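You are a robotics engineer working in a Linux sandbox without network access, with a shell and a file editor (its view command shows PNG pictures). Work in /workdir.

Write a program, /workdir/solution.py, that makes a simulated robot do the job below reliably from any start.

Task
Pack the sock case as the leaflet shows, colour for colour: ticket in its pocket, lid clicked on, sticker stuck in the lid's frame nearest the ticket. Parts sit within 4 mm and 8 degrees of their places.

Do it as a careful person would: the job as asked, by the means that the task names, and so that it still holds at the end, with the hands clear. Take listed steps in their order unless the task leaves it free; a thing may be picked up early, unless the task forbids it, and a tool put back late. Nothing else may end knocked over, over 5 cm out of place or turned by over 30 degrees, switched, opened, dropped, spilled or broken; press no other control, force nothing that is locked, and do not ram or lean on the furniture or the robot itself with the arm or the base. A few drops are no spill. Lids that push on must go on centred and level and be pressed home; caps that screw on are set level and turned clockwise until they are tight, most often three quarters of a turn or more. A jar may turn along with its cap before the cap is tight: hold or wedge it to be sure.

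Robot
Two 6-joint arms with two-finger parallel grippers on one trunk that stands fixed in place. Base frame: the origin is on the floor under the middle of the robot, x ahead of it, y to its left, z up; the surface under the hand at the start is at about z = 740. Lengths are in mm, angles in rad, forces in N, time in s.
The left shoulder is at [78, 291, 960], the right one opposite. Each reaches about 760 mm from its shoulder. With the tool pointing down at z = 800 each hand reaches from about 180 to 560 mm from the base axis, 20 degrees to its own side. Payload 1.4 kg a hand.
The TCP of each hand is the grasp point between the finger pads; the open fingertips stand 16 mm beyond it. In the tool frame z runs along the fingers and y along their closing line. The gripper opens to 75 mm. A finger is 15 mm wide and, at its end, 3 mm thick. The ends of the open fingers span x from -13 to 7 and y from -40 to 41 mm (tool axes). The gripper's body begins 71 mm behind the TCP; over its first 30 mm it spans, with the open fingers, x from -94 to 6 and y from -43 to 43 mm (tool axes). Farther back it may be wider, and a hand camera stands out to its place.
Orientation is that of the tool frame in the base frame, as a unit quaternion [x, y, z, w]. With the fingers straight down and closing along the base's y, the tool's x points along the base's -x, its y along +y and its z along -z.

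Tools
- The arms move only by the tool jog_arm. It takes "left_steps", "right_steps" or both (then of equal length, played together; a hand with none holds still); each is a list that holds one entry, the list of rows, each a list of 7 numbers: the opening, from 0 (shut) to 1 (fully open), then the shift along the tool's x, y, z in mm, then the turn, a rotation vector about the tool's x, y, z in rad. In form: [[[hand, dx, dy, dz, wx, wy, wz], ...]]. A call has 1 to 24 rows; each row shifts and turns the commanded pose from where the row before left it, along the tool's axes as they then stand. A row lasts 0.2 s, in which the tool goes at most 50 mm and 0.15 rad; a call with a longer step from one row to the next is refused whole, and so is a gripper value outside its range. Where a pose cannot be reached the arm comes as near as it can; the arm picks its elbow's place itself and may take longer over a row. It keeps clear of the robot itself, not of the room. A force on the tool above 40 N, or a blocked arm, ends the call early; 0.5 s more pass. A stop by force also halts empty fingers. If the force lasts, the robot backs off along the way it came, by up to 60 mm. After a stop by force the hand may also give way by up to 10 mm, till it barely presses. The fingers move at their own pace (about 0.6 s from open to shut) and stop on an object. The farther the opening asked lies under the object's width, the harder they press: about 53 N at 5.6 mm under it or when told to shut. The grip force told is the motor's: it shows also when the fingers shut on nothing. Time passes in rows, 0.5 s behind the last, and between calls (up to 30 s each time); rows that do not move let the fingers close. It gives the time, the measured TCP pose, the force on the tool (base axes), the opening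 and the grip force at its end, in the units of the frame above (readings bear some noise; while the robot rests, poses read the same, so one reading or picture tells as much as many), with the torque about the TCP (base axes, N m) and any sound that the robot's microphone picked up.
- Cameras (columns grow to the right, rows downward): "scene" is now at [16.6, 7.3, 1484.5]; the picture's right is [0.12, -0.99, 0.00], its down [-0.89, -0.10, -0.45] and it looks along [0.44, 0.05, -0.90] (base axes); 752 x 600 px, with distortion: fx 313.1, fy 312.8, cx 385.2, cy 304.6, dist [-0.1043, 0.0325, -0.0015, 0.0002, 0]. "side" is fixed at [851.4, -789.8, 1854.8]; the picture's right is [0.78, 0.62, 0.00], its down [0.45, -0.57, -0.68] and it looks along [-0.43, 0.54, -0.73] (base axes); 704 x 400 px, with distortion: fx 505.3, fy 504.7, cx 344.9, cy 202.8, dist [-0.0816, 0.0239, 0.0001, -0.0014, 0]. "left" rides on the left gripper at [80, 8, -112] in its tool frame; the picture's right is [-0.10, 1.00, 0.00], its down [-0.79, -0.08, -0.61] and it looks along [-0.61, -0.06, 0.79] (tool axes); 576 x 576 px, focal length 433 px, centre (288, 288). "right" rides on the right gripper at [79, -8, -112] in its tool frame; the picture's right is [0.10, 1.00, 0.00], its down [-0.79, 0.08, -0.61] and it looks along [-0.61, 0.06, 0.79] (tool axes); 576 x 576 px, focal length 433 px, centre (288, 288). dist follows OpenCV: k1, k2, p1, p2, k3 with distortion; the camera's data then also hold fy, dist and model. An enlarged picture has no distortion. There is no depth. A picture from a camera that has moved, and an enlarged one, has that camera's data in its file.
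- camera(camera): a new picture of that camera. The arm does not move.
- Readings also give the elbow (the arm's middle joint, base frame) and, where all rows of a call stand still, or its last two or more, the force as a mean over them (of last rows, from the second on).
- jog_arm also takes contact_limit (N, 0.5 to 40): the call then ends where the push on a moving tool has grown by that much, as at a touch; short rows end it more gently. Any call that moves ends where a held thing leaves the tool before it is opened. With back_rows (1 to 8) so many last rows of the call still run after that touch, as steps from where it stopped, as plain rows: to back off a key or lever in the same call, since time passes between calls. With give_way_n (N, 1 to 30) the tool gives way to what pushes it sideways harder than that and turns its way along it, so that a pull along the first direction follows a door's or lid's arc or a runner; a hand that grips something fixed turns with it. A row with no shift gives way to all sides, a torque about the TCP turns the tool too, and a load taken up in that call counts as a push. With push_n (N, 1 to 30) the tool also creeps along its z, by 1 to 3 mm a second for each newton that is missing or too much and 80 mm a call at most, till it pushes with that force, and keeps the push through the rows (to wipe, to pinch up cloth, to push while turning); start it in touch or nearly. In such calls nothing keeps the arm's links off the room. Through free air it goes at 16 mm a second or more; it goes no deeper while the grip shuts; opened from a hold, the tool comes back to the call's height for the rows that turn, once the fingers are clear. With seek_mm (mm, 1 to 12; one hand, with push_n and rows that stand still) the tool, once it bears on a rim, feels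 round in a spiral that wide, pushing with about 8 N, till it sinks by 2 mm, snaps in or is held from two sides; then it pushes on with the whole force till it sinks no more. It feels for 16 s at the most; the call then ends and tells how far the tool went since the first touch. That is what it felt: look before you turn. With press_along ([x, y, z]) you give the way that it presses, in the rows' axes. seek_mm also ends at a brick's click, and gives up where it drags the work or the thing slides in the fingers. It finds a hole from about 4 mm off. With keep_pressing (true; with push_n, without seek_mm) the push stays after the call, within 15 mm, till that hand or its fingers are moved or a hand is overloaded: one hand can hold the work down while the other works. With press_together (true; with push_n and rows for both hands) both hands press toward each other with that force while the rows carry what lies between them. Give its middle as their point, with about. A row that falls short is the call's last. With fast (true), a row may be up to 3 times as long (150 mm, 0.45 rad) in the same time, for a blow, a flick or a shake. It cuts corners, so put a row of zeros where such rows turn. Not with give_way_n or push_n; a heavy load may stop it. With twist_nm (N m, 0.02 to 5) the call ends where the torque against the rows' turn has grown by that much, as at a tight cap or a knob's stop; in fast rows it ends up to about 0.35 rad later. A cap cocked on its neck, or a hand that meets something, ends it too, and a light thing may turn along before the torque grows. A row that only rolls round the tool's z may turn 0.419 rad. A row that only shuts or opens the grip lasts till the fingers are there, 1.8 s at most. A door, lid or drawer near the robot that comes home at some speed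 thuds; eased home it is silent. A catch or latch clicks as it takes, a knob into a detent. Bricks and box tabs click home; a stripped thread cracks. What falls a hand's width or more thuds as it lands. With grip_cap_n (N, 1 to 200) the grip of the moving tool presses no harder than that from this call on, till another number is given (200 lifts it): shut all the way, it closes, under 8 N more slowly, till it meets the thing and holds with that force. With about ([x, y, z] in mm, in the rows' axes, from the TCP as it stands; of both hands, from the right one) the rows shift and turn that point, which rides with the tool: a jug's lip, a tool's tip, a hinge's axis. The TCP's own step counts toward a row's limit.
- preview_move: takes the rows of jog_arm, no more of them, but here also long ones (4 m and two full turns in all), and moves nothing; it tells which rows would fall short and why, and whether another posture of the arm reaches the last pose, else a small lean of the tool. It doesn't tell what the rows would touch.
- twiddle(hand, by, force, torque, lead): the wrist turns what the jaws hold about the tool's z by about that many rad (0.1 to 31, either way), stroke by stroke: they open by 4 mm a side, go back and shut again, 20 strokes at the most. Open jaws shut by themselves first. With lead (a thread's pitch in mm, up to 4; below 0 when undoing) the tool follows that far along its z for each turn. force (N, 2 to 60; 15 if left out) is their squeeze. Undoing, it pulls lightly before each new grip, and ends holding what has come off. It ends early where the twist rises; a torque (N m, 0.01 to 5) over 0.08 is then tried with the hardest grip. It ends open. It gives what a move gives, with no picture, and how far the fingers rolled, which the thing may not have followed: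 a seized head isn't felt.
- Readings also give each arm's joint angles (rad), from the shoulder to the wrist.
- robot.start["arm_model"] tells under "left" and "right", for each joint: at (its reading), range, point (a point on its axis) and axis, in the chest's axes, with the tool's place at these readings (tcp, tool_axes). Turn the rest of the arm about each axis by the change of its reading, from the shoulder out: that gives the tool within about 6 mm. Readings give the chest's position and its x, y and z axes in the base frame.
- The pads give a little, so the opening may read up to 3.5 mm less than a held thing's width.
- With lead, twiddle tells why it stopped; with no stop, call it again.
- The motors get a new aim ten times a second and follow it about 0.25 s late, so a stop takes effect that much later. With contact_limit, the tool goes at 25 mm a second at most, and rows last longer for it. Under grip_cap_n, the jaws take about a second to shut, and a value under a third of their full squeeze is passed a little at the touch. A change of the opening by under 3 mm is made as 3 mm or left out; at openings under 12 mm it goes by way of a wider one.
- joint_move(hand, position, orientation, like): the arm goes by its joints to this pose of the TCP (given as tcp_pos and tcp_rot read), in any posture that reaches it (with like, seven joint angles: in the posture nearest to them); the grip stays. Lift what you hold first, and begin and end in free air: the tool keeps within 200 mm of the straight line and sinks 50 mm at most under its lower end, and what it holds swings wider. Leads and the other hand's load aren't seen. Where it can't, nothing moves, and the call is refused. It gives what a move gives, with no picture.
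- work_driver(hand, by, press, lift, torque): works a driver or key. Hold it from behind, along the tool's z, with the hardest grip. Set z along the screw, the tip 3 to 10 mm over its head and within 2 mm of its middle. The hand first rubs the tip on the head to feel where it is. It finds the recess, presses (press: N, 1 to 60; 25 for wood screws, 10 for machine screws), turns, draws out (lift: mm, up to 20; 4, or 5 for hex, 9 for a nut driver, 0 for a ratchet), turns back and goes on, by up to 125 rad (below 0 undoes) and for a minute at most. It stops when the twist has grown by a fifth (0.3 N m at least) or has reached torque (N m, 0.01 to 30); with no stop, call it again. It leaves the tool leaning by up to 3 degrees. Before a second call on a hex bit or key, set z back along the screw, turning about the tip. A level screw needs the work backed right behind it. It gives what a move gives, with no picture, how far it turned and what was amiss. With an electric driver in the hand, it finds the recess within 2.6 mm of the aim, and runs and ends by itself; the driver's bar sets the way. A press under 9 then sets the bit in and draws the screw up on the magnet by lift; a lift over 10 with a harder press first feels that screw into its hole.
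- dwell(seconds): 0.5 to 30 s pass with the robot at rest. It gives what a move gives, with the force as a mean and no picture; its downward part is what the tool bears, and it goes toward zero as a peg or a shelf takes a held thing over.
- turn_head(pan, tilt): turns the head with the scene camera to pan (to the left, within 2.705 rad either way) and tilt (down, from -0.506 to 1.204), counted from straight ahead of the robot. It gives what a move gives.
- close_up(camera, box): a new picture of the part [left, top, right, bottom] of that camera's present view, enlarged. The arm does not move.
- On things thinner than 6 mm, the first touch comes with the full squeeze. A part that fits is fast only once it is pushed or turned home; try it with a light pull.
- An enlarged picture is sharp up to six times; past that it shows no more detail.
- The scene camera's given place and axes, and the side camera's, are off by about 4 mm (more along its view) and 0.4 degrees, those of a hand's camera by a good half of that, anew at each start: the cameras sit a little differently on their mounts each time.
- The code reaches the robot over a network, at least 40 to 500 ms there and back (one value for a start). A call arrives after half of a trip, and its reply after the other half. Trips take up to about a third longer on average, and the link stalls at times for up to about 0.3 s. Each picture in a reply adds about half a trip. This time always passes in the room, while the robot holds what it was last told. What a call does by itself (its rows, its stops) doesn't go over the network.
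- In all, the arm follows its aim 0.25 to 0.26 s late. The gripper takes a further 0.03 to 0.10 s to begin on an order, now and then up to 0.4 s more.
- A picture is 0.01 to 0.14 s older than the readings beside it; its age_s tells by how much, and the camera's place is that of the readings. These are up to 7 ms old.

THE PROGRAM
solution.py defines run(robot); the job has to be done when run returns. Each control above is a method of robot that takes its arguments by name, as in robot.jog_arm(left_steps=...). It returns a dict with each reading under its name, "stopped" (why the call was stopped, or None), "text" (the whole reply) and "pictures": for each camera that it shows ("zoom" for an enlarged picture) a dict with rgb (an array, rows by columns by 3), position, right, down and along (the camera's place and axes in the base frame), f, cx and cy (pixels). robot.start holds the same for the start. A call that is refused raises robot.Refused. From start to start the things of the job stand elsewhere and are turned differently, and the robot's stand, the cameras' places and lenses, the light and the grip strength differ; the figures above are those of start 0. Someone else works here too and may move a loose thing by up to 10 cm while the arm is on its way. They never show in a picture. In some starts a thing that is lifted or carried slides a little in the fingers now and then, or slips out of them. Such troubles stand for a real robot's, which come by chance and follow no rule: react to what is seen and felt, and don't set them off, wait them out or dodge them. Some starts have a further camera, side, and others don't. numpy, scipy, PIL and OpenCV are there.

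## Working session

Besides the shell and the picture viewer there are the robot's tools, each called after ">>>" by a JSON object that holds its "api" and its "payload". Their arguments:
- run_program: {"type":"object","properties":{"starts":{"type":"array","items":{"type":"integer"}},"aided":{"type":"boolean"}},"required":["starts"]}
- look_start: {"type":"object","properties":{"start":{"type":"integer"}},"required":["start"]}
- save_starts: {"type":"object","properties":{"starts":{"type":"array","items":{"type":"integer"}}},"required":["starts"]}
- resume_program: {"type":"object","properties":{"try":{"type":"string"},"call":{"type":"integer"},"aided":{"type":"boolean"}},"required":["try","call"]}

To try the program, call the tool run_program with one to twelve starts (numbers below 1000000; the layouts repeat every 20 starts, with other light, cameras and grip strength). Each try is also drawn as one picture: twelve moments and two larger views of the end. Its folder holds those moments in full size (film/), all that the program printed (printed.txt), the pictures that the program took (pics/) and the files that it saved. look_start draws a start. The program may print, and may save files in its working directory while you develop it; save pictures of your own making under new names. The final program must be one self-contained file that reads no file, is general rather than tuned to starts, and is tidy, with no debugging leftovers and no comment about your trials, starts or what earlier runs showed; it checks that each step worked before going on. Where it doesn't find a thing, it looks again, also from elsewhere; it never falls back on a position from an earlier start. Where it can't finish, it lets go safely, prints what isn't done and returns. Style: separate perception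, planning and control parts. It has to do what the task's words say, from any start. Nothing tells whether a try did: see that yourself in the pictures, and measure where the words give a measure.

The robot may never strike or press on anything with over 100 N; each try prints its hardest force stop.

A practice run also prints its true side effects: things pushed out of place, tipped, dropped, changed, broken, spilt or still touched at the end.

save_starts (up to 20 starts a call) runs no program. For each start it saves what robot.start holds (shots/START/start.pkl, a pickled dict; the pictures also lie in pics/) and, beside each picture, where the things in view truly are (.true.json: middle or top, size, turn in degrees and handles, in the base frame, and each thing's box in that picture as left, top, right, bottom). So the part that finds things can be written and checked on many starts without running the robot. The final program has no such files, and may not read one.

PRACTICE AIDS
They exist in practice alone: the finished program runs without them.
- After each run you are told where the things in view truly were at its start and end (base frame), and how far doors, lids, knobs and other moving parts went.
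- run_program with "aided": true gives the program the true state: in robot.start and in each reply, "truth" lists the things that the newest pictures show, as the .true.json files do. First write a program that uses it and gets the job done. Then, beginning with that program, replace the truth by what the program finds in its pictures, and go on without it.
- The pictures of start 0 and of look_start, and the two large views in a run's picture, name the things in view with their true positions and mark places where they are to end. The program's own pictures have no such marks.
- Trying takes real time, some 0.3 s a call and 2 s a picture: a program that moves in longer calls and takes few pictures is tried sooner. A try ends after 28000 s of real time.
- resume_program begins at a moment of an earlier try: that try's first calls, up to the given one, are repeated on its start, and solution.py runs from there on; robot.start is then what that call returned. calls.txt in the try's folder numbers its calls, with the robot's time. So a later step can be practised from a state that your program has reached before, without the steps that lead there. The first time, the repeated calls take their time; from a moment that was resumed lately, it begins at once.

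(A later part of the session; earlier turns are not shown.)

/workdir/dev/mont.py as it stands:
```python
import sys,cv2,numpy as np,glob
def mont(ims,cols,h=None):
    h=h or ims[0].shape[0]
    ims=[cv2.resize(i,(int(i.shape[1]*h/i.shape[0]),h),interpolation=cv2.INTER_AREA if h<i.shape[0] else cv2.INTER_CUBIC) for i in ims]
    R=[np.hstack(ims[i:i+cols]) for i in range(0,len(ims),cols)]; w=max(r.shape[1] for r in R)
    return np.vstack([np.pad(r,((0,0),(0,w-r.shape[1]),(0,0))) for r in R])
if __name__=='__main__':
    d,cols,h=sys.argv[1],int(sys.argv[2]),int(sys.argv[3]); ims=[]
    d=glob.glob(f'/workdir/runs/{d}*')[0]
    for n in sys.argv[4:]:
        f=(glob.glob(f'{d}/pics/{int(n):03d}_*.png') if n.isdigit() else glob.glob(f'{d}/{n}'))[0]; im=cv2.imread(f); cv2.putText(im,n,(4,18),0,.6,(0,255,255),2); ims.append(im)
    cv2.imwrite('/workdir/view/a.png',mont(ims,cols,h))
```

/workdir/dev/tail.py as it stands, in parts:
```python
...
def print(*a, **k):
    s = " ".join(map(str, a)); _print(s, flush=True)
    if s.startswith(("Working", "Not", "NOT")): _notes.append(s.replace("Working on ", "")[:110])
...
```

View /workdir/view/a.png

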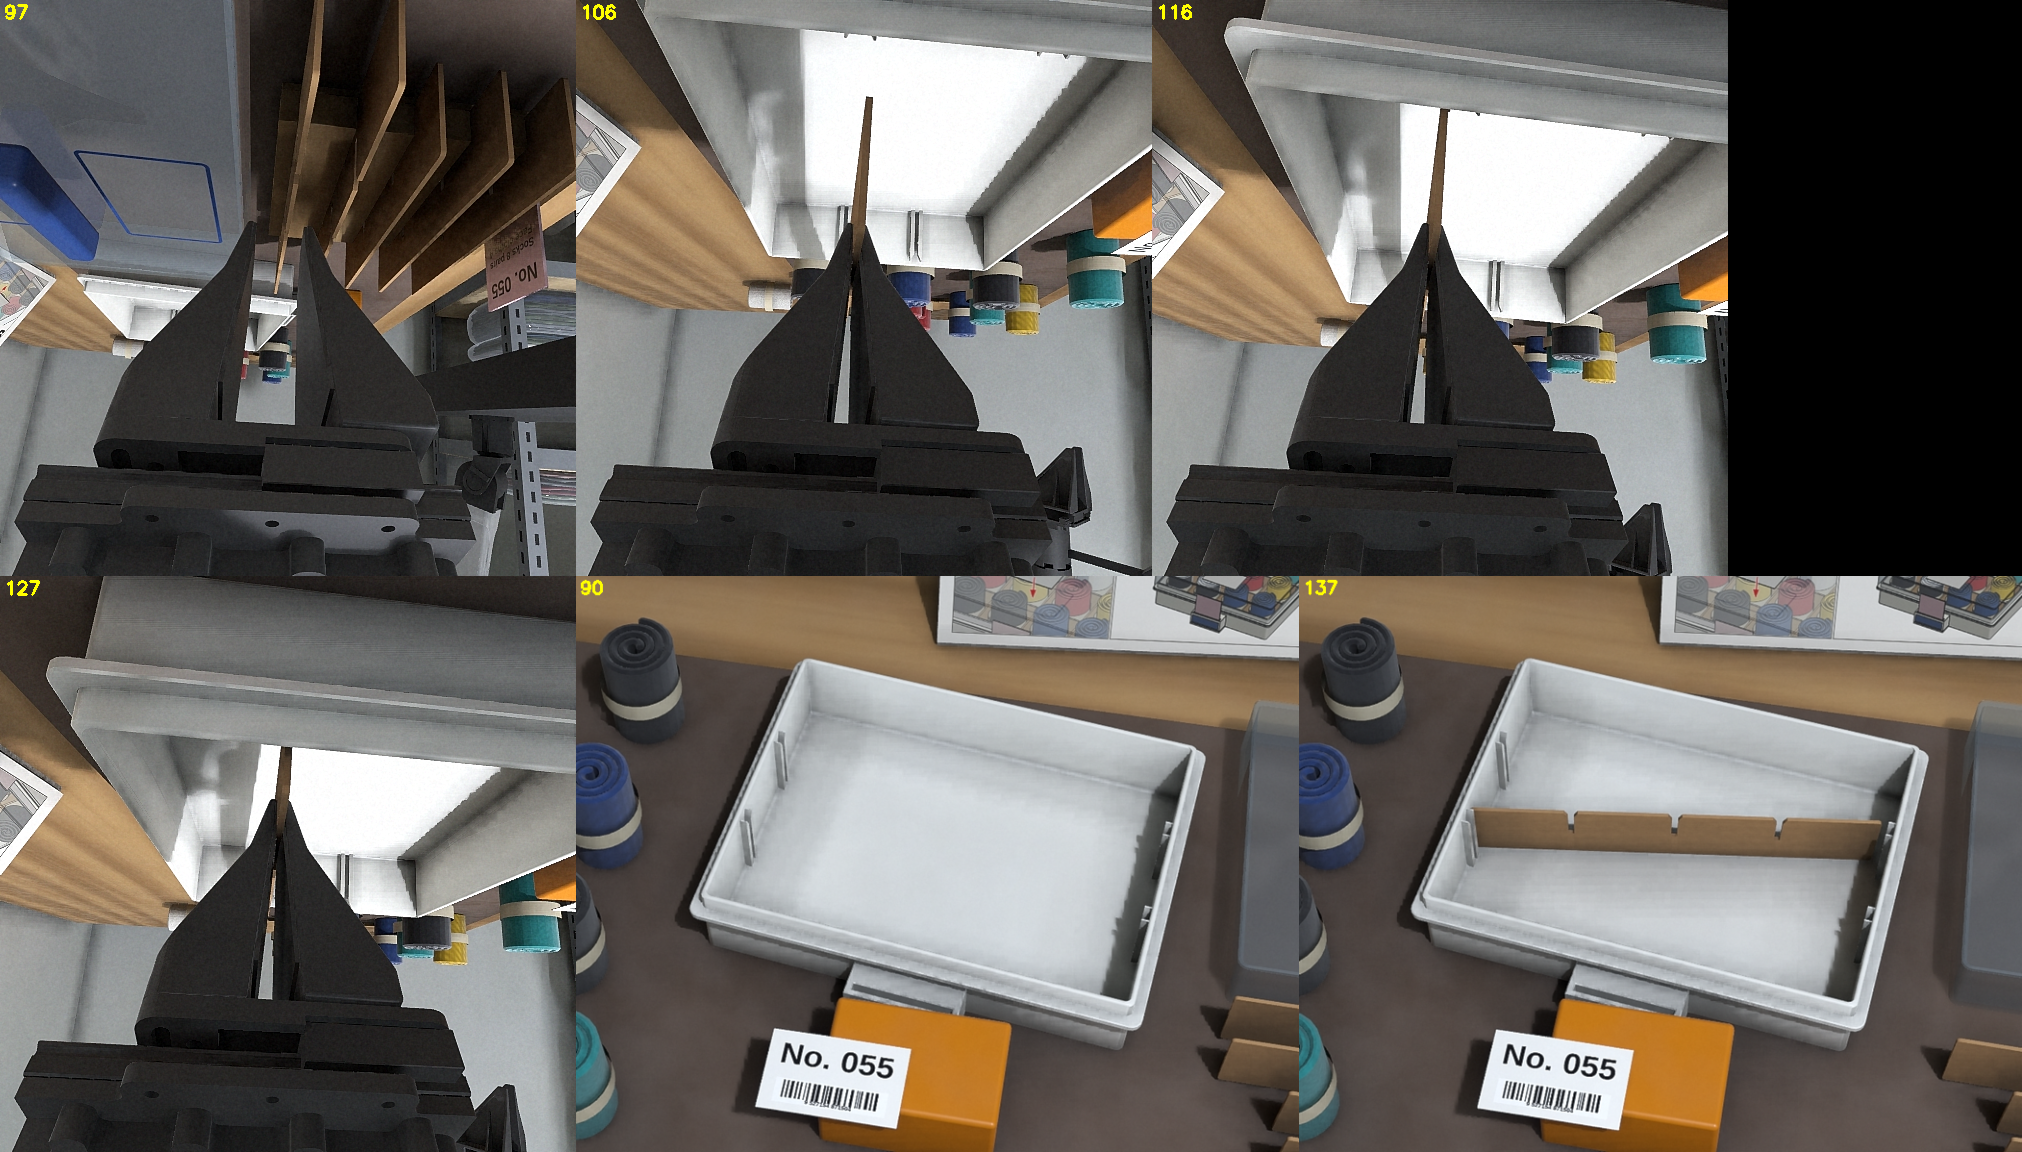

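```bash
cd /workdir; cat src/h_control.py; cat > solution.py <<'E'
def run(robot):
    s=robot.start
    print({k:v for k,v in s.items() if k not in ("pictures","arm_model","truth","text")})
    print(s["text"][:900])
    for cam in ("right","scene","side"):
        r=robot.camera(camera=cam)
        t=r["truth"]; t=t["things"] if isinstance(t,dict) else t
        print(cam,[x for x in t if "long" in x["name"]])
    robot.close_up(camera="scene",box=[330,220,520,370])
    robot.close_up(camera="side",box=[200,80,500,300])
E
```

```text
# =============================================================================================
# Control
# =============================================================================================


class Trouble(Exception):
    """A step didn't go as it should."""


def reading(reply, side):
    return pose(Rotation.from_quat(reply[side + "_tcp_rot"]).as_matrix(), reply[side + "_tcp_pos"])


class Trail:
    """How far each joint stays behind its command: a bias that goes with posture, and friction."""

    FRICTION = np.array([5.5, 22.0, 14.0, 13.0, 12.0, 12.0]) * 1e-3

    def __init__(self):
        self.x = np.c_[np.zeros(6), self.FRICTION]
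        self.cov = np.tile(np.diag([0.008, 0.002]) ** 2, (6, 1, 1))

    def expected(self, way):
        return self.x[:, 0] + way * self.x[:, 1]

    def learn(self, way, trail, sliding, travelled):
        """One step of a Kalman filter, for the joints that were sliding their way."""
        self.cov[:, 0, 0] += 0.002 ** 2 + 0.012 ** 2 * travelled
        H = np.c_[np.ones(6), way]
        PH = np.einsum("nij,nj->ni", self.cov, H)
        gain = PH * (sliding / ((H * PH).sum(1) + 0.002 ** 2))[:, None]
        self.x += gain * (trail - self.expected(way))[:, None]
        self.cov -= gain[:, :, None] * PH[:, None]
        self.x = np.clip(self.x, [-0.045, 0.003], np.c_[np.full(6, 0.045), 1.6 * self.FRICTION])


class Arm:
    """One arm, moved in true poses; its joints' friction and play are met by commanding past each aim.

    motors holds the joints' readings, q the angles of the links, which lag them by the play.
    """

    STIFFNESS = np.array([55.0, 55.0, 55.0, 11.0, 11.0, 10.0]) * 1e3
    PLAY = np.array([2.9, 1.3, 0.5, 0.8, 2.7, 1.0]) * 1e-3
    FULL_GAP = 75.0

    def __init__(self, robot, side):
        self.robot, self.side = robot, side
        self.kinematics = Kinematics(robot.start["arm_model"][side])
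        self.calibration = Calibration(self.kinematics)
        self.command = reading(robot.start, side)
        self.given_mount = inverse(self.command) @ View(robot.start["pictures"][side]).T
        self.mount = self.given_mount
        self.opening, self.white = 1.0, None
        self.trail, self.failures, self.clicks = Trail(), [], 0
        self.way, self.q = np.zeros(6), self.kinematics.solve(self.command)
        self.note(robot.start)

    def turn_to(self, T):
        self.motors = self.kinematics.solve(T)
        self.q = np.clip(self.q, self.motors - self.PLAY, self.motors + self.PLAY)

    def note(self, reply):
        self.turn_to(reading(reply, self.side))
        self.elbow = reply[self.side + "_joint angles"][3]
        self.gap = reply[self.side + "_finger_gap"]
        self.force = np.array(reply[self.side + "_ft_force"])
        self.text = reply.get("text", "")
        sounds = self.text.partition("heard:")[2].split("\n")[0]
        self.clicks += "snap" in sounds or "click" in sounds
        self.time = reply["time_s"]  #D
        Arm.truth = reply.get("truth")  #D

    def holds(self):
        return self.opening == 0

    @property
    def pose(self):
        return self.calibration.hand(self.q)

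    def rough_room(self, poses):
        return self.kinematics.room(self.kinematics.solve(poses) - self.calibration.offsets)

    def room(self, poses):
        """How far the joints stay from their limits at these poses."""
        return np.minimum(self.rough_room(poses), self.kinematics.room(self.calibration.joints(poses)))

    def look(self):
        """A picture from the hand's camera, posed where that truly is, the gripper masked."""
        view = View(self.robot.camera(camera=self.side)["pictures"][self.side], self.white)
        self.turn_to(view.reported @ inverse(self.given_mount))
        view.T = (self.pose @ self.mount @ inverse(self.given_mount)
                  @ inverse(self.kinematics.forward(self.motors)) @ view.reported)
        cover_gripper(view, self.pose, self.gap)
        return view

    def doubt(self, point):
        """Square root of the covariance of the error with which a thing at this point is seen."""
        return 1.3 * carry(point - self.pose[:3, 3]) @ self.calibration.doubt(self.q)

    def jog(self, rows, **options):
        reply = self.robot.jog_arm(**{self.side + "_steps": [rows]}, **options)
        self.note(reply)
        for line in self.text.split("\n"):  #D
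            if not line.startswith(("left_", "right_", "left joints", "right joints", "time_s", "chest", "head", "stops so far")): print("   !", line[:300])  #D
        return reply

    def send(self, aims, gap=None, **options):
        """Commands these joint angles in turn, as rows; the fingers go evenly to the gap."""
        limits, rows = self.kinematics.limits, []
        first, last = self.opening, self.opening if gap is None else gap / self.FULL_GAP
        for k, q in enumerate(aims):
            self.opening = first + (last - first) * min((k + 1) / max(len(aims) - 2, 1), 1)
            aim = self.kinematics.forward(np.clip(q, limits[:, 0] + 0.02, limits[:, 1] - 0.02))
            twist = difference(self.command, aim)
            count = int(max(np.linalg.norm(twist[:3]) / 48, np.linalg.norm(twist[3:]) / 0.145)) + 1
            for _ in range(count):
                axes = self.command[:3, :3].T / count
                rows.append([self.opening, *(axes @ twist[:3]).tolist(), *(axes @ twist[3:]).tolist()])
                self.command = displaced(self.command, twist / count)
        for first in range(0, len(rows), 24):
            stopped = self.jog(rows[first:first + 24], **options)["stopped"]
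            if stopped:
                self.rest()
                raise Trouble(f"the {self.side} arm was stopped: {stopped}")
            if "out of reach" in self.text:
                self.fall_short(aims[-1], first + 24 < len(rows))

    def fall_short(self, aim, midway):
        """The robot has kept the hand from its command; a few millimetres don't matter."""
        self.command = self.kinematics.forward(self.motors + self.trail.expected(self.way))
        if midway or np.linalg.norm((self.kinematics.forward(aim) - self.command)[:3, 3]) > 9:
            self.failures.append(self.calibration.hand(aim))
            raise Trouble(f"the {self.side} arm can't reach there")

    def press(self, limit, point=(0, 0, 0)):
        """Presses straight down, harder and harder, till something clicks or the force is reached."""
        start, clicks = self.motors, self.clicks
        slack = start + self.trail.expected(0)
        bend = -self.kinematics.jacobian(start, point)[2] / self.STIFFNESS
        for force in np.arange(6.0, 2 * limit, 3.0):
            self.send([slack + bend * (force - 1.5), slack + bend * force])
            print("   press", force, self.force, xyt(inverse(self.calibration.hand(start)) @ self.pose))  #D
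            if self.clicks > clicks or np.linalg.norm(self.force) > limit:
                break
        self.way = np.zeros(6)
        self.send([slack + bend * force * share for share in (0.7, 0.4, 0.2, 0, 0)])

    def drag(self, T, lift, within=2.0):
        """Slides a light load to under a pose, a little lifted so that the hand doesn't lean on it.

        The pull is level, and grows while the load stays behind.
        """
        start = raised(self.pose, lift)
        twist, pull = difference(start, T) * (1, 1, 0, 0, 0, 1), np.zeros(6)
        count = int(np.linalg.norm(twist[:2]) / 4) + 1
        self.move(start, step=2, free=False)
        for k in range(1, count + 10):
            aim = displaced(start, twist * min(k / count, 1))
            self.move(aim, free=False, bend=pull @ self.kinematics.jacobian(self.q) / self.STIFFNESS)
            lag = difference(self.pose, aim)
            print("   drag", np.round(lag * (1, 1, 1, 57, 57, 57), 1), np.round(pull, 1), self.force)  #D
            if k >= count and np.linalg.norm(lag * (1, 1, 0, 0, 0, 80)) < within:
                break
            pull += np.clip(lag, -7, 7) * (0.15, 0.15, 0, 0, 0, 4000)
        self.relax()
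        self.move(raised(self.pose, start[2, 3] - lift - self.pose[2, 3]), step=2, free=False)

    def relax(self):
        """Stays where it is and stops pressing on what it touches."""
        self.way = np.zeros(6)
        self.send([self.motors + self.trail.expected(0)] * 2)

    def restate(self, q):
        """In free air, commands these joint angles outright, whatever the command had come to."""
        self.command = self.kinematics.forward(q)
        self.note(self.robot.joint_move(
            hand=self.side, position=self.command[:3, 3].tolist(), like=self.kinematics.readings(q),
            orientation=Rotation.from_matrix(self.command[:3, :3]).as_quat().tolist()))

    def inward(self, T):
        return unit((self.kinematics.base - T[:3, 3]) * (1, 1, 0))

    def come_free(self):
        """Takes the hand a little up and toward the middle of its reach."""
        T = self.kinematics.forward(self.motors)
        self.rest()
        way = self.inward(T) * np.sign(np.pi / 2 - self.motors[2])
        self.restate(self.kinematics.solve(pose(p=25 * way + 20 * Z) @ T))

    def rest(self):
        """Takes the pose that the arm has come to as its command."""
        self.command, self.way = self.kinematics.forward(self.motors), np.zeros(6)

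    def follow(self, path, free=True, bend=0.0, **options):
        """Follows joint angles, bend beyond them; in free air it learns how far the joints trail."""
        if min(self.kinematics.room(np.array(path))) < min(0.0, self.kinematics.room(self.q)) - 0.06:
            self.failures.append(self.calibration.hand(path[-1]))
            raise Trouble(f"the {self.side} arm can't reach there")
        last, run, aims = self.q.copy(), np.zeros(6), []
        for q in path:
            step = np.where(np.abs(q - last) > 0.0015, q - last, 0)
            run = np.where(step * self.way < 0, 0, run) + np.abs(step)
            self.way = np.where(step != 0, np.sign(step), self.way)
            last += step
            aims.append(q + bend + self.way * self.PLAY + self.trail.expected(self.way))
        travelled = np.abs(path[-1] - self.q).max()
        self.send(aims + aims[-1:] * 3, **options)
        self.q = np.where(run > 0.015, self.motors - self.way * self.PLAY, self.q)
        if free:
            trail = self.kinematics.solve(self.command) - self.motors
            if np.abs(trail).max() > 0.09 or self.elbow < self.kinematics.BEND:
                print("   ASTRAY", np.round(trail * 1e3), xyt(self.command), self.text.replace("\n", " | "))  #D
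                self.failures.append(self.calibration.hand(path[-1]))
                self.come_free()
                raise Trouble(f"the {self.side} arm didn't get where it was sent")
            self.trail.learn(self.way, trail, run > 0.015, travelled)

    def line(self, start, end, step):
        twist = difference(start, end)
        count = int(max(np.linalg.norm(twist[:3]) / step, np.linalg.norm(twist[3:]) * 250 / step)) + 1
        return [self.calibration.joints(displaced(start, twist * (k + 1) / count)) for k in range(count)]

    def move(self, *poses, step=20.0, **options):
        """Moves the hand in straight lines through these poses."""
        path = []
        for start, end in zip((self.pose,) + poses, poses):
            path += path[-1:] + self.line(start, end, step)
        self.follow(path, **options)

    def travel(self, T, height):
        """Takes the hand up to a height, round to over the pose and down to it."""
        (over_start, start), (over_end, end) = (self.aloft(P, max(height, P[2, 3])) for P in (self.pose, T))
        qa, qb = self.calibration.joints(start), self.calibration.joints(end)
        count = int(max(np.linalg.norm(difference(start, end)[:3]) / 30, np.abs(qb - qa).max() / 0.11)) + 1
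        path = self.line(self.pose, over_start, 20.0) + self.line(over_start, start, 15.0)
        for share in np.r_[1:count, count - np.array([0.55, 0.3, 0.17, 0.08, 0])] / count:
            q = qa + (qb - qa) * share
            P = self.calibration.hand(q)
            floor = start[2, 3] + (end[2, 3] - start[2, 3]) * share
            path.append(q if P[2, 3] >= floor else self.calibration.joints(self.highest(P, floor)))
        self.follow(path + self.line(end, over_end, 12.0) + self.line(over_end, T, 20.0))

    def carry(self, T, height):
        """Like travel, but in straight lines and with its last attitude from the top of the lift on."""
        here = self.pose
        up = max(height, here[2, 3])
        over_end, end = self.aloft(T, max(height, T[2, 3]))
        self.move(self.highest(here, up), self.aloft(pose(T[:3, :3], here[:3, 3]), up)[1], end, over_end, T, step=14)

    def aloft(self, T, height):
        """The way from T to a height: straight up, and on toward the shoulder where the reach ends."""
        over = self.highest(T, height)
        poses = np.array([pose(p=self.inward(T) * nearer + Z * (height - T[2, 3])) @ T
                          for nearer in range(0, 121, 8)])
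        fits = np.flatnonzero(self.room(poses) > 0.06)
        return over, poses[fits[0]] if len(fits) else over

    def highest(self, T, height):
        """The pose straight over T that comes nearest to the height."""
        poses = np.array([raised(T, up) for up in np.linspace(0, height - T[2, 3], 20)])
        fits = self.room(poses) > min(0.06, self.room(T) - 0.001)
        return poses[np.flatnonzero(np.cumprod(fits))[-1]]

    def farthest(self, T, beyond):
        """The pose that lies as far out as the arm reaches, but at most that far beyond T."""
        poses = np.array([pose(p=self.inward(T) * nearer) @ T for nearer in range(-beyond, 12)])
        fits = self.kinematics.spare_reach(self.calibration.joints(poses)) > 1
        return poses[fits.argmax()] if fits.any() else T

    def settle(self, T, within, point=(0, 0, 0), axes=np.eye(4), tries=10):
        """Creeps to a pose till a point of the hand is within (mm, degrees; along axes) of its aim."""
        weight = np.kron(np.eye(2), axes[:3, :3].T) / (np.array(within) * np.repeat((1, DEG), 3))[:, None]
        at = pose(p=point)
        trace = []  #D
        for attempt in range(tries + 1):
            error = weight @ difference(self.pose @ at, T @ at)
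            trace.append((np.round(error * within, 1), np.round(1e3 * (self.kinematics.solve(self.command) - self.motors)), self.force))  #D
            if np.abs(error).max() < 1 or attempt == tries:
                if attempt >= 6: [print("        ", *t) for t in trace]  #D
                print("     settle", attempt, np.round(error * within, 1))  #D
                return np.abs(error).max() < 1
            J = weight @ self.kinematics.jacobian(self.q, point)
            active = np.ones(6, bool)
            for _ in range(2):
                A = J * active
                step = np.linalg.solve(A.T @ A + np.eye(6) / 0.012 ** 2, A.T @ error)
                active &= (step * self.way > 0) | (np.abs(step) > 0.0012)
            self.way = np.where(active, np.sign(step), self.way)
            before = self.motors
            step = active * (self.q + 0.85 * step + self.way * self.PLAY - before)
            resting = np.clip(self.kinematics.solve(self.command) - before,
                              self.trail.expected(-0.8), self.trail.expected(0.8))
            aim = before + step + np.where(active, self.trail.expected(self.way), resting)
            self.send([aim] * 3)
            stuck = self.way * (self.motors - before) < 0.3 * np.abs(step) - 0.0005
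            self.trail.learn(self.way, aim - self.motors + 0.002 * stuck * self.way, active, 0)

    def grip(self, gap, force=200.0):
        self.opening = min(gap / self.FULL_GAP, 1.0)
        self.jog([[self.opening, 0, 0, 0, 0, 0, 0]] * 3, grip_cap_n=force)


class SceneCamera:
    """Close-ups from the head's camera, posed where that truly is."""

    def __init__(self, robot):
        self.robot = robot
        self.whole = View(robot.start["pictures"]["scene"])
        self.correction, self.white = np.eye(4), None

    def look(self, T, half, height=60.0):
        """A close-up of the box that stands on the pose."""
        corners = apply(inverse(self.correction) @ T,
                        lattice((-half[0], 0, half[0]), (-half[1], 0, half[1]), (0, height)))
        uv = np.clip(self.whole.project(corners), 0, self.whole.size)
        box = np.r_[uv.min(0), uv.max(0)].tolist()
        view = View(self.robot.close_up(camera="scene", box=box)["pictures"]["zoom"], self.white)
        view.T = self.correction @ view.reported
        return view
```

>>> {"api": "resume_program", "payload": {"try": "045_start158", "call": 105, "aided": true}}

```text
start 158: the program ran to its end; ended at 198 s after 5 calls; force stops 0; side effects: case long0 is still touched; picture: runs/046_start158/film.png
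truly, at the start (base frame, mm): long divider middle [446.0, -210.0, 774.0], turned -90.0 degrees; long divider middle [421.0, -210.0, 774.0], turned -90.0 degrees; short divider middle [396.0, -210.0, 774.0], turned -90.0 degrees; short divider middle [371.0, -210.0, 774.0], turned -90.0 degrees; short divider middle [346.0, -210.0, 774.0], turned -90.0 degrees; pink ticket middle [321.0, -210.0, 786.0], turned -90.0 degrees; teal rolled face cloth middle [417.0, 370.0, 782.0], turned -120.0 degrees; white rolled face cloth middle [632.0, 427.0, 782.0], turned -122.0 degrees; white rolled face cloth middle [727.0, 522.0, 764.0], turned 83.0 degrees; teal rolled face cloth middle [348.0, 234.0, 782.0], turned 3.0 degrees; red sock roll middle [515.0, 346.0, 782.0], turned 98.0 degrees; yellow sock roll middle [576.0, 528.0, 782.0], turned 168.0 degrees; red sock roll middle [496.0, 463.0, 782.0], turned -69.0 degrees; yellow sock roll middle [349.0, 451.0, 782.0], turned -84.0 degrees; black sock roll middle [610.0, 264.0, 782.0], turned -74.0 degrees; black sock roll middle [430.0, 262.0, 782.0], turned -23.0 degrees
truly, at the end (base frame, mm): long divider middle [560.0, 62.0, 797.0], turned -94.0 degrees; long divider middle [421.0, -210.0, 774.0], turned -90.0 degrees; short divider middle [396.0, -210.0, 774.0], turned -90.0 degrees; short divider middle [371.0, -210.0, 774.0], turned -90.0 degrees; short divider middle [346.0, -210.0, 774.0], turned -90.0 degrees; pink ticket middle [321.0, -209.0, 786.0], turned -90.0 degrees; teal rolled face cloth middle [417.0, 370.0, 782.0], turned -120.0 degrees; white rolled face cloth middle [632.0, 427.0, 782.0], turned -122.0 degrees; white rolled face cloth middle [727.0, 522.0, 764.0], turned 83.0 degrees;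 teal rolled face cloth middle [348.0, 234.0, 782.0], turned 3.0 degrees; red sock roll middle [515.0, 346.0, 782.0], turned 98.0 degrees; yellow sock roll middle [576.0, 528.0, 782.0], turned 168.0 degrees; red sock roll middle [496.0, 463.0, 782.0], turned -69.0 degrees; yellow sock roll middle [349.0, 451.0, 782.0], turned -84.0 degrees; black sock roll middle [610.0, 264.0, 782.0], turned -74.0 degrees; black sock roll middle [430.0, 262.0, 782.0], turned -23.0 degrees
, 'left_finger_gap': 20.3, 'left_finger_force': 0.0, 'left_joint angles': [-0.757, 0.213, 0.0, 1.574, 1.353, 1.555, 0.059], 'left_elbow': [115.1, 352.1, 1218.0], 'right_tcp_pos': [548.2, -21.2, 811.8], 'right_tcp_rot': [-0.623, 0.715, 0.211, 0.238], 'right_ft_force': [-1.6, -0.8, -2.5], 'right_mean force': [-1.15, -0.42, -3.24], 'right_torque': [0.03, -0.06, -0.02], 'right_finger_gap': 16.2, 'right_finger_force': 0.3, 'right_joint angles': [0.419, 1.063, 0.0, 0.942, 0.759, 1.031, -0.908], 'right_elbow': [288.9, -198.1, 1089.0], "right joints allow a turn about the tool's z of": [2.967, -1.047], 'chest position': [-0.2, -0.0, 960.0], 'chest axes': [[1.0, 0.0, 0.0], [0.0, 1.0, 0.0], [0.0, 0.0, 1.0]], 'head pan, tilt': [0.171, 1.009]}
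time_s: 197.2
left_tcp_pos: [270.6, 491.6, 983.6]
left_tcp_rot: [-0.396, 0.918, -0.007, 0.004]
left_ft_force: [2.4, 1.4, 0.8]
left_mean force: [2.19, 1.72, 0.08]
left_torque: [0.04, 0.04, 0.05]
left_finger_gap: 20.3
left_finger_force: 0.0
left_joint angles: [-0.757, 0.213, 0.0, 1.574, 1.353, 1.555, 0.059]
left_elbow: [115.1, 352.1, 1218.0]
right_tcp_pos: [548.2, -21.2, 811.8]
right_tcp_rot: [-0.623, 0.715, 0.211, 0.238]
right_ft_force: [-1.6, -0.8, -2.5]
right_mean force: [-1.15, -0.42, -3.24]
right_torque: [0.03, -0.06, -0.02]
right_finger_gap: 16.2
right_finger_force: 0.3
right_joint angles: [0.419, 1.063, 0.0, 0.942, 0.759, 1.031, -0.908]
right_elbow: [288.9, -198.1, 1089.0]
right joints allow a turn about the tool's z of: [2.967, -1.047]
chest position: [-0.2, -0.0, 960.0]
chest axes: [[1.0, 0.0, 0.0], [0.0, 1.0, 0.0], [0.0, 0.0, 1.0]]
head pan, tilt: [0.171, 1.009]
right [{'name': 'long divider', 'centre': [561.0, 62.0, 797.0], 'size': [228.0, 2.0, 42.0], 'yaw': -94.0, 'tilt': 12, 'foot_top_z': [753.0, 841.0]}, {'name': 'long divider', 'centre': [421.0, -210.0, 774.0], 'size': [228.0, 2.0, 42.0], 'yaw': -90.0, 'tilt': 0, 'foot_top_z': [753.0, 795.0]}]
scene [{'name': 'long divider', 'centre': [560.0, 62.0, 797.0], 'size': [228.0, 2.0, 42.0], 'yaw': -94.0, 'tilt': 12, 'foot_top_z': [753.0, 841.0]}, {'name': 'long divider', 'centre': [421.0, -210.0, 774.0], 'size': [228.0, 2.0, 42.0], 'yaw': -90.0, 'tilt': 0, 'foot_top_z': [753.0, 795.0]}]
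side [{'name': 'long divider', 'centre': [560.0, 62.0, 797.0], 'size': [228.0, 2.0, 42.0], 'yaw': -94.0, 'tilt': 12, 'foot_top_z': [753.0, 841.0]}, {'name': 'long divider', 'centre': [421.0, -210.0, 774.0], 'size': [228.0, 2.0, 42.0], 'yaw': -90.0, 'tilt': 0, 'foot_top_z': [753.0, 795.0]}]
```

```bash
cd /workdir; ls runs/046_start158/pics; python3 - <<'E'
import glob,cv2,sys
sys.path.insert(0,'dev')
from mont import mont
fs=sorted(glob.glob('runs/046_start158/pics/*'+'.png'))
print(fs)
ims=[cv2.imread(f) for f in fs if ('zoom' in f or 'right' in f)][-3:]
cv2.imwrite('view/a.png',mont(ims,3,576))
E
```

```text
133_right.json
133_right.png
134_scene.json
134_scene.png
135_side.json
135_side.png
136_zoom.json
136_zoom.png
137_zoom.json
137_zoom.png
['runs/046_start158/pics/133_right.png', 'runs/046_start158/pics/134_scene.png', 'runs/046_start158/pics/135_side.png', 'runs/046_start158/pics/136_zoom.png', 'runs/046_start158/pics/137_zoom.png']
```

View /workdir/view/a.png

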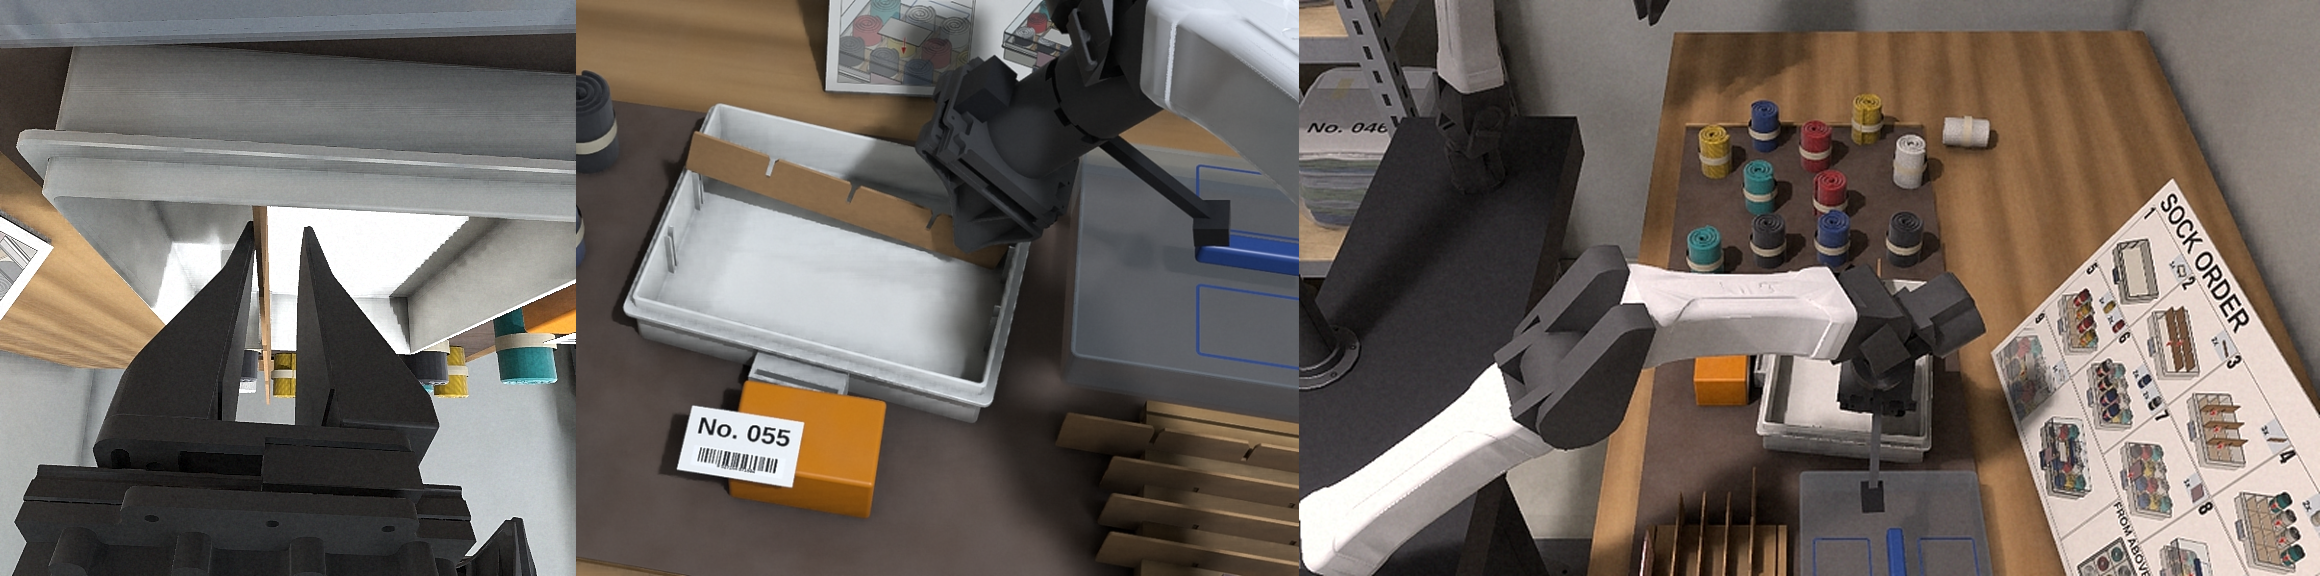

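>>> {"api": "resume_program", "payload": {"try": "045_start158", "call": 104, "aided": true}}

```text
start 158: the program ran to its end; ended at 196 s after 5 calls; force stops 0; side effects: none; picture: runs/047_start158/film.png
truly, at the start (base frame, mm): long divider middle [446.0, -210.0, 774.0], turned -90.0 degrees; long divider middle [421.0, -210.0, 774.0], turned -90.0 degrees; short divider middle [396.0, -210.0, 774.0], turned -90.0 degrees; short divider middle [371.0, -210.0, 774.0], turned -90.0 degrees; short divider middle [346.0, -210.0, 774.0], turned -90.0 degrees; pink ticket middle [321.0, -210.0, 786.0], turned -90.0 degrees; teal rolled face cloth middle [417.0, 370.0, 782.0], turned -120.0 degrees; white rolled face cloth middle [632.0, 427.0, 782.0], turned -122.0 degrees; white rolled face cloth middle [727.0, 522.0, 764.0], turned 83.0 degrees; teal rolled face cloth middle [348.0, 234.0, 782.0], turned 3.0 degrees; red sock roll middle [515.0, 346.0, 782.0], turned 98.0 degrees; yellow sock roll middle [576.0, 528.0, 782.0], turned 168.0 degrees; red sock roll middle [496.0, 463.0, 782.0], turned -69.0 degrees; yellow sock roll middle [349.0, 451.0, 782.0], turned -84.0 degrees; black sock roll middle [610.0, 264.0, 782.0], turned -74.0 degrees; black sock roll middle [430.0, 262.0, 782.0], turned -23.0 degrees
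truly, at the end (base frame, mm): long divider middle [568.0, 61.0, 797.0], turned -98.0 degrees; long divider middle [421.0, -210.0, 774.0], turned -90.0 degrees; short divider middle [396.0, -210.0, 774.0], turned -90.0 degrees; short divider middle [371.0, -210.0, 774.0], turned -90.0 degrees; short divider middle [346.0, -210.0, 774.0], turned -90.0 degrees; pink ticket middle [321.0, -209.0, 786.0], turned -90.0 degrees; teal rolled face cloth middle [417.0, 370.0, 782.0], turned -120.0 degrees; white rolled face cloth middle [632.0, 427.0, 782.0], turned -122.0 degrees; white rolled face cloth middle [727.0, 522.0, 764.0], turned 83.0 degrees; teal rolled face cloth middle [348.0, 234.0, 782.0], turned 3.0 degrees; red sock roll middle [515.0, 346.0, 782.0], turned 98.0 degrees; yellow sock roll middle [576.0, 528.0, 782.0], turned 168.0 degrees; red sock roll middle [496.0, 463.0, 782.0], turned -69.0 degrees; yellow sock roll middle [349.0, 451.0, 782.0], turned -84.0 degrees; black sock roll middle [610.0, 264.0, 782.0], turned -74.0 degrees; black sock roll middle [430.0, 262.0, 782.0], turned -23.0 degrees
.04, 0.05], 'left_finger_gap': 20.3, 'left_finger_force': 0.0, 'left_joint angles': [-0.757, 0.215, 0.0, 1.574, 1.353, 1.555, 0.059], 'left_elbow': [115.1, 352.1, 1218.0], 'right_tcp_pos': [556.9, -17.1, 805.6], 'right_tcp_rot': [-0.623, 0.708, 0.206, 0.261], 'right_ft_force': [-0.6, -0.3, 0.3], 'right_mean force': [-0.53, -0.19, 0.0], 'right_torque': [-0.04, 0.0, -0.02], 'right_finger_gap': 16.0, 'right_finger_force': 0.1, 'right_joint angles': [0.419, 1.068, 0.0, 0.97, 0.679, 1.028, -0.906], 'right_elbow': [289.9, -198.1, 1087.0], "right joints allow a turn about the tool's z of": [2.967, -1.047], 'chest position': [-0.2, -0.0, 960.0], 'chest axes': [[1.0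, 0.0, 0.0], [0.0, 1.0, 0.0], [0.0, 0.0, 1.0]], 'head pan, tilt': [0.171, 1.009]}
time_s: 195.2
left_tcp_pos: [270.7, 491.6, 983.6]
left_tcp_rot: [-0.396, 0.918, -0.007, 0.003]
left_ft_force: [2.4, 1.5, 0.8]
left_mean force: [2.25, 1.74, 0.13]
left_torque: [0.04, 0.04, 0.05]
left_finger_gap: 20.3
left_finger_force: 0.0
left_joint angles: [-0.757, 0.215, 0.0, 1.574, 1.353, 1.555, 0.059]
left_elbow: [115.1, 352.1, 1218.0]
right_tcp_pos: [556.9, -17.1, 805.6]
right_tcp_rot: [-0.623, 0.708, 0.206, 0.261]
right_ft_force: [-0.6, -0.3, 0.3]
right_mean force: [-0.53, -0.19, 0.0]
right_torque: [-0.04, 0.0, -0.02]
right_finger_gap: 16.0
right_finger_force: 0.1
right_joint angles: [0.419, 1.068, 0.0, 0.97, 0.679, 1.028, -0.906]
right_elbow: [289.9, -198.1, 1087.0]
right joints allow a turn about the tool's z of: [2.967, -1.047]
chest position: [-0.2, -0.0, 960.0]
chest axes: [[1.0, 0.0, 0.0], [0.0, 1.0, 0.0], [0.0, 0.0, 1.0]]
head pan, tilt: [0.171, 1.009]
right [{'name': 'long divider', 'centre': [568.0, 61.0, 797.0], 'size': [228.0, 2.0, 42.0], 'yaw': -98.0, 'tilt': 12, 'foot_top_z': [753.0, 841.0]}, {'name': 'long divider', 'centre': [421.0, -210.0, 774.0], 'size': [228.0, 2.0, 42.0], 'yaw': -90.0, 'tilt': 0, 'foot_top_z': [753.0, 795.0]}]
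scene [{'name': 'long divider', 'centre': [568.0, 61.0, 797.0], 'size': [228.0, 2.0, 42.0], 'yaw': -98.0, 'tilt': 12, 'foot_top_z': [753.0, 841.0]}, {'name': 'long divider', 'centre': [421.0, -210.0, 774.0], 'size': [228.0, 2.0, 42.0], 'yaw': -90.0, 'tilt': 0, 'foot_top_z': [753.0, 795.0]}]
side [{'name': 'long divider', 'centre': [568.0, 61.0, 797.0], 'size': [228.0, 2.0, 42.0], 'yaw': -98.0, 'tilt': 12, 'foot_top_z': [753.0, 841.0]}, {'name': 'long divider', 'centre': [421.0, -210.0, 774.0], 'size': [228.0, 2.0, 42.0], 'yaw': -90.0, 'tilt': 0, 'foot_top_z': [753.0, 795.0]}]
```

>>> {"api": "resume_program", "payload": {"try": "045_start158", "call": 102, "aided": true}}

```text
start 158: the program ran to its end; ended at 193 s after 5 calls; force stops 0; side effects: case long0 is still touched; picture: runs/048_start158/film.png
truly, at the start (base frame, mm): long divider middle [446.0, -210.0, 774.0], turned -90.0 degrees; long divider middle [421.0, -210.0, 774.0], turned -90.0 degrees; short divider middle [396.0, -210.0, 774.0], turned -90.0 degrees; short divider middle [371.0, -210.0, 774.0], turned -90.0 degrees; short divider middle [346.0, -210.0, 774.0], turned -90.0 degrees; pink ticket middle [321.0, -210.0, 786.0], turned -90.0 degrees; teal rolled face cloth middle [417.0, 370.0, 782.0], turned -120.0 degrees; white rolled face cloth middle [632.0, 427.0, 782.0], turned -122.0 degrees; white rolled face cloth middle [727.0, 522.0, 764.0], turned 83.0 degrees; teal rolled face cloth middle [348.0, 234.0, 782.0], turned 3.0 degrees; red sock roll middle [515.0, 346.0, 782.0], turned 98.0 degrees; yellow sock roll middle [576.0, 528.0, 782.0], turned 168.0 degrees; red sock roll middle [496.0, 463.0, 782.0], turned -69.0 degrees; yellow sock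 roll middle [349.0, 451.0, 782.0], turned -84.0 degrees; black sock roll middle [610.0, 264.0, 782.0], turned -74.0 degrees; black sock roll middle [430.0, 262.0, 782.0], turned -23.0 degrees
truly, at the end (base frame, mm): long divider middle [568.0, 61.0, 797.0], turned -98.0 degrees; long divider middle [421.0, -210.0, 774.0], turned -90.0 degrees; short divider middle [396.0, -210.0, 774.0], turned -90.0 degrees; short divider middle [371.0, -210.0, 774.0], turned -90.0 degrees; short divider middle [346.0, -210.0, 774.0], turned -90.0 degrees; pink ticket middle [321.0, -209.0, 786.0], turned -90.0 degrees; teal rolled face cloth middle [417.0, 370.0, 782.0], turned -120.0 degrees; white rolled face cloth middle [632.0, 427.0, 782.0], turned -122.0 degrees; white rolled face cloth middle [727.0, 522.0, 764.0], turned 83.0 degrees; teal rolled face cloth middle [348.0, 234.0, 782.0], turned 3.0 degrees; red sock roll middle [515.0, 346.0, 782.0], turned 98.0 degrees; yellow sock roll middle [576.0, 528.0, 782.0], turned 168.0 degrees; red sock roll middle [496.0, 463.0, 782.0], turned -69.0 degrees; yellow sock roll middle [349.0, 451.0, 782.0], turned -84.0 degrees; black sock roll middle [610.0, 264.0, 782.0], turned -74.0 degrees; black sock roll middle [430.0, 262.0, 782.0], turned -23.0 degrees
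t_finger_gap': 20.3, 'left_finger_force': 0.0, 'left_joint angles': [-0.757, 0.215, 0.0, 1.573, 1.353, 1.555, 0.059], 'left_elbow': [115.1, 352.1, 1218.0], 'right_tcp_pos': [555.9, -16.0, 802.6], 'right_tcp_rot': [-0.625, 0.708, 0.204, 0.258], 'right_ft_force': [5.1, -0.1, 11.8], 'right_mean force': [5.85, 0.35, 11.55], 'right_torque': [-0.28, 0.32, 0.05], 'right_finger_gap': 1.1, 'right_finger_force': 51.2, 'right_joint angles': [0.422, 1.075, 0.0, 0.967, 0.679, 1.033, -0.906], 'right_elbow': [289.9, -197.1, 1086.0], "right joints allow a turn about the tool's z of": [2.967, -1.047], 'chest position': [-0.4, -0.0, 960.0], 'chest axes': [[1.0, 0.0, 0.0003], [0.0, 1.0, 0.0], [-0.0003, 0.0, 1.0]], 'head pan, tilt': [0.171, 1.009]}
time_s: 191.9
left_tcp_pos: [270.7, 491.6, 983.5]
left_tcp_rot: [-0.396, 0.918, -0.007, 0.003]
left_ft_force: [2.5, 1.5, 0.8]
left_mean force: [2.32, 1.81, 0.13]
left_torque: [0.04, 0.04, 0.05]
left_finger_gap: 20.3
left_finger_force: 0.0
left_joint angles: [-0.757, 0.215, 0.0, 1.573, 1.353, 1.555, 0.059]
left_elbow: [115.1, 352.1, 1218.0]
right_tcp_pos: [555.9, -16.0, 802.6]
right_tcp_rot: [-0.625, 0.708, 0.204, 0.258]
right_ft_force: [5.1, -0.1, 11.8]
right_mean force: [5.85, 0.35, 11.55]
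right_torque: [-0.28, 0.32, 0.05]
right_finger_gap: 1.1
right_finger_force: 51.2
right_joint angles: [0.422, 1.075, 0.0, 0.967, 0.679, 1.033, -0.906]
right_elbow: [289.9, -197.1, 1086.0]
right joints allow a turn about the tool's z of: [2.967, -1.047]
chest position: [-0.4, -0.0, 960.0]
chest axes: [[1.0, 0.0, 0.0003], [0.0, 1.0, 0.0], [-0.0003, 0.0, 1.0]]
head pan, tilt: [0.171, 1.009]
right [{'name': 'long divider', 'centre': [568.0, 61.0, 797.0], 'size': [228.0, 2.0, 42.0], 'yaw': -98.0, 'tilt': 12, 'foot_top_z': [752.0, 841.0]}, {'name': 'long divider', 'centre': [421.0, -210.0, 774.0], 'size': [228.0, 2.0, 42.0], 'yaw': -90.0, 'tilt': 0, 'foot_top_z': [753.0, 795.0]}]
scene [{'name': 'long divider', 'centre': [568.0, 61.0, 797.0], 'size': [228.0, 2.0, 42.0], 'yaw': -98.0, 'tilt': 12, 'foot_top_z': [752.0, 841.0]}, {'name': 'long divider', 'centre': [421.0, -210.0, 774.0], 'size': [228.0, 2.0, 42.0], 'yaw': -90.0, 'tilt': 0, 'foot_top_z': [753.0, 795.0]}]
side [{'name': 'long divider', 'centre': [568.0, 61.0, 797.0], 'size': [228.0, 2.0, 42.0], 'yaw': -98.0, 'tilt': 12, 'foot_top_z': [752.0, 841.0]}, {'name': 'long divider', 'centre': [421.0, -210.0, 774.0], 'size': [228.0, 2.0, 42.0], 'yaw': -90.0, 'tilt': 0, 'foot_top_z': [753.0, 795.0]}]
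```

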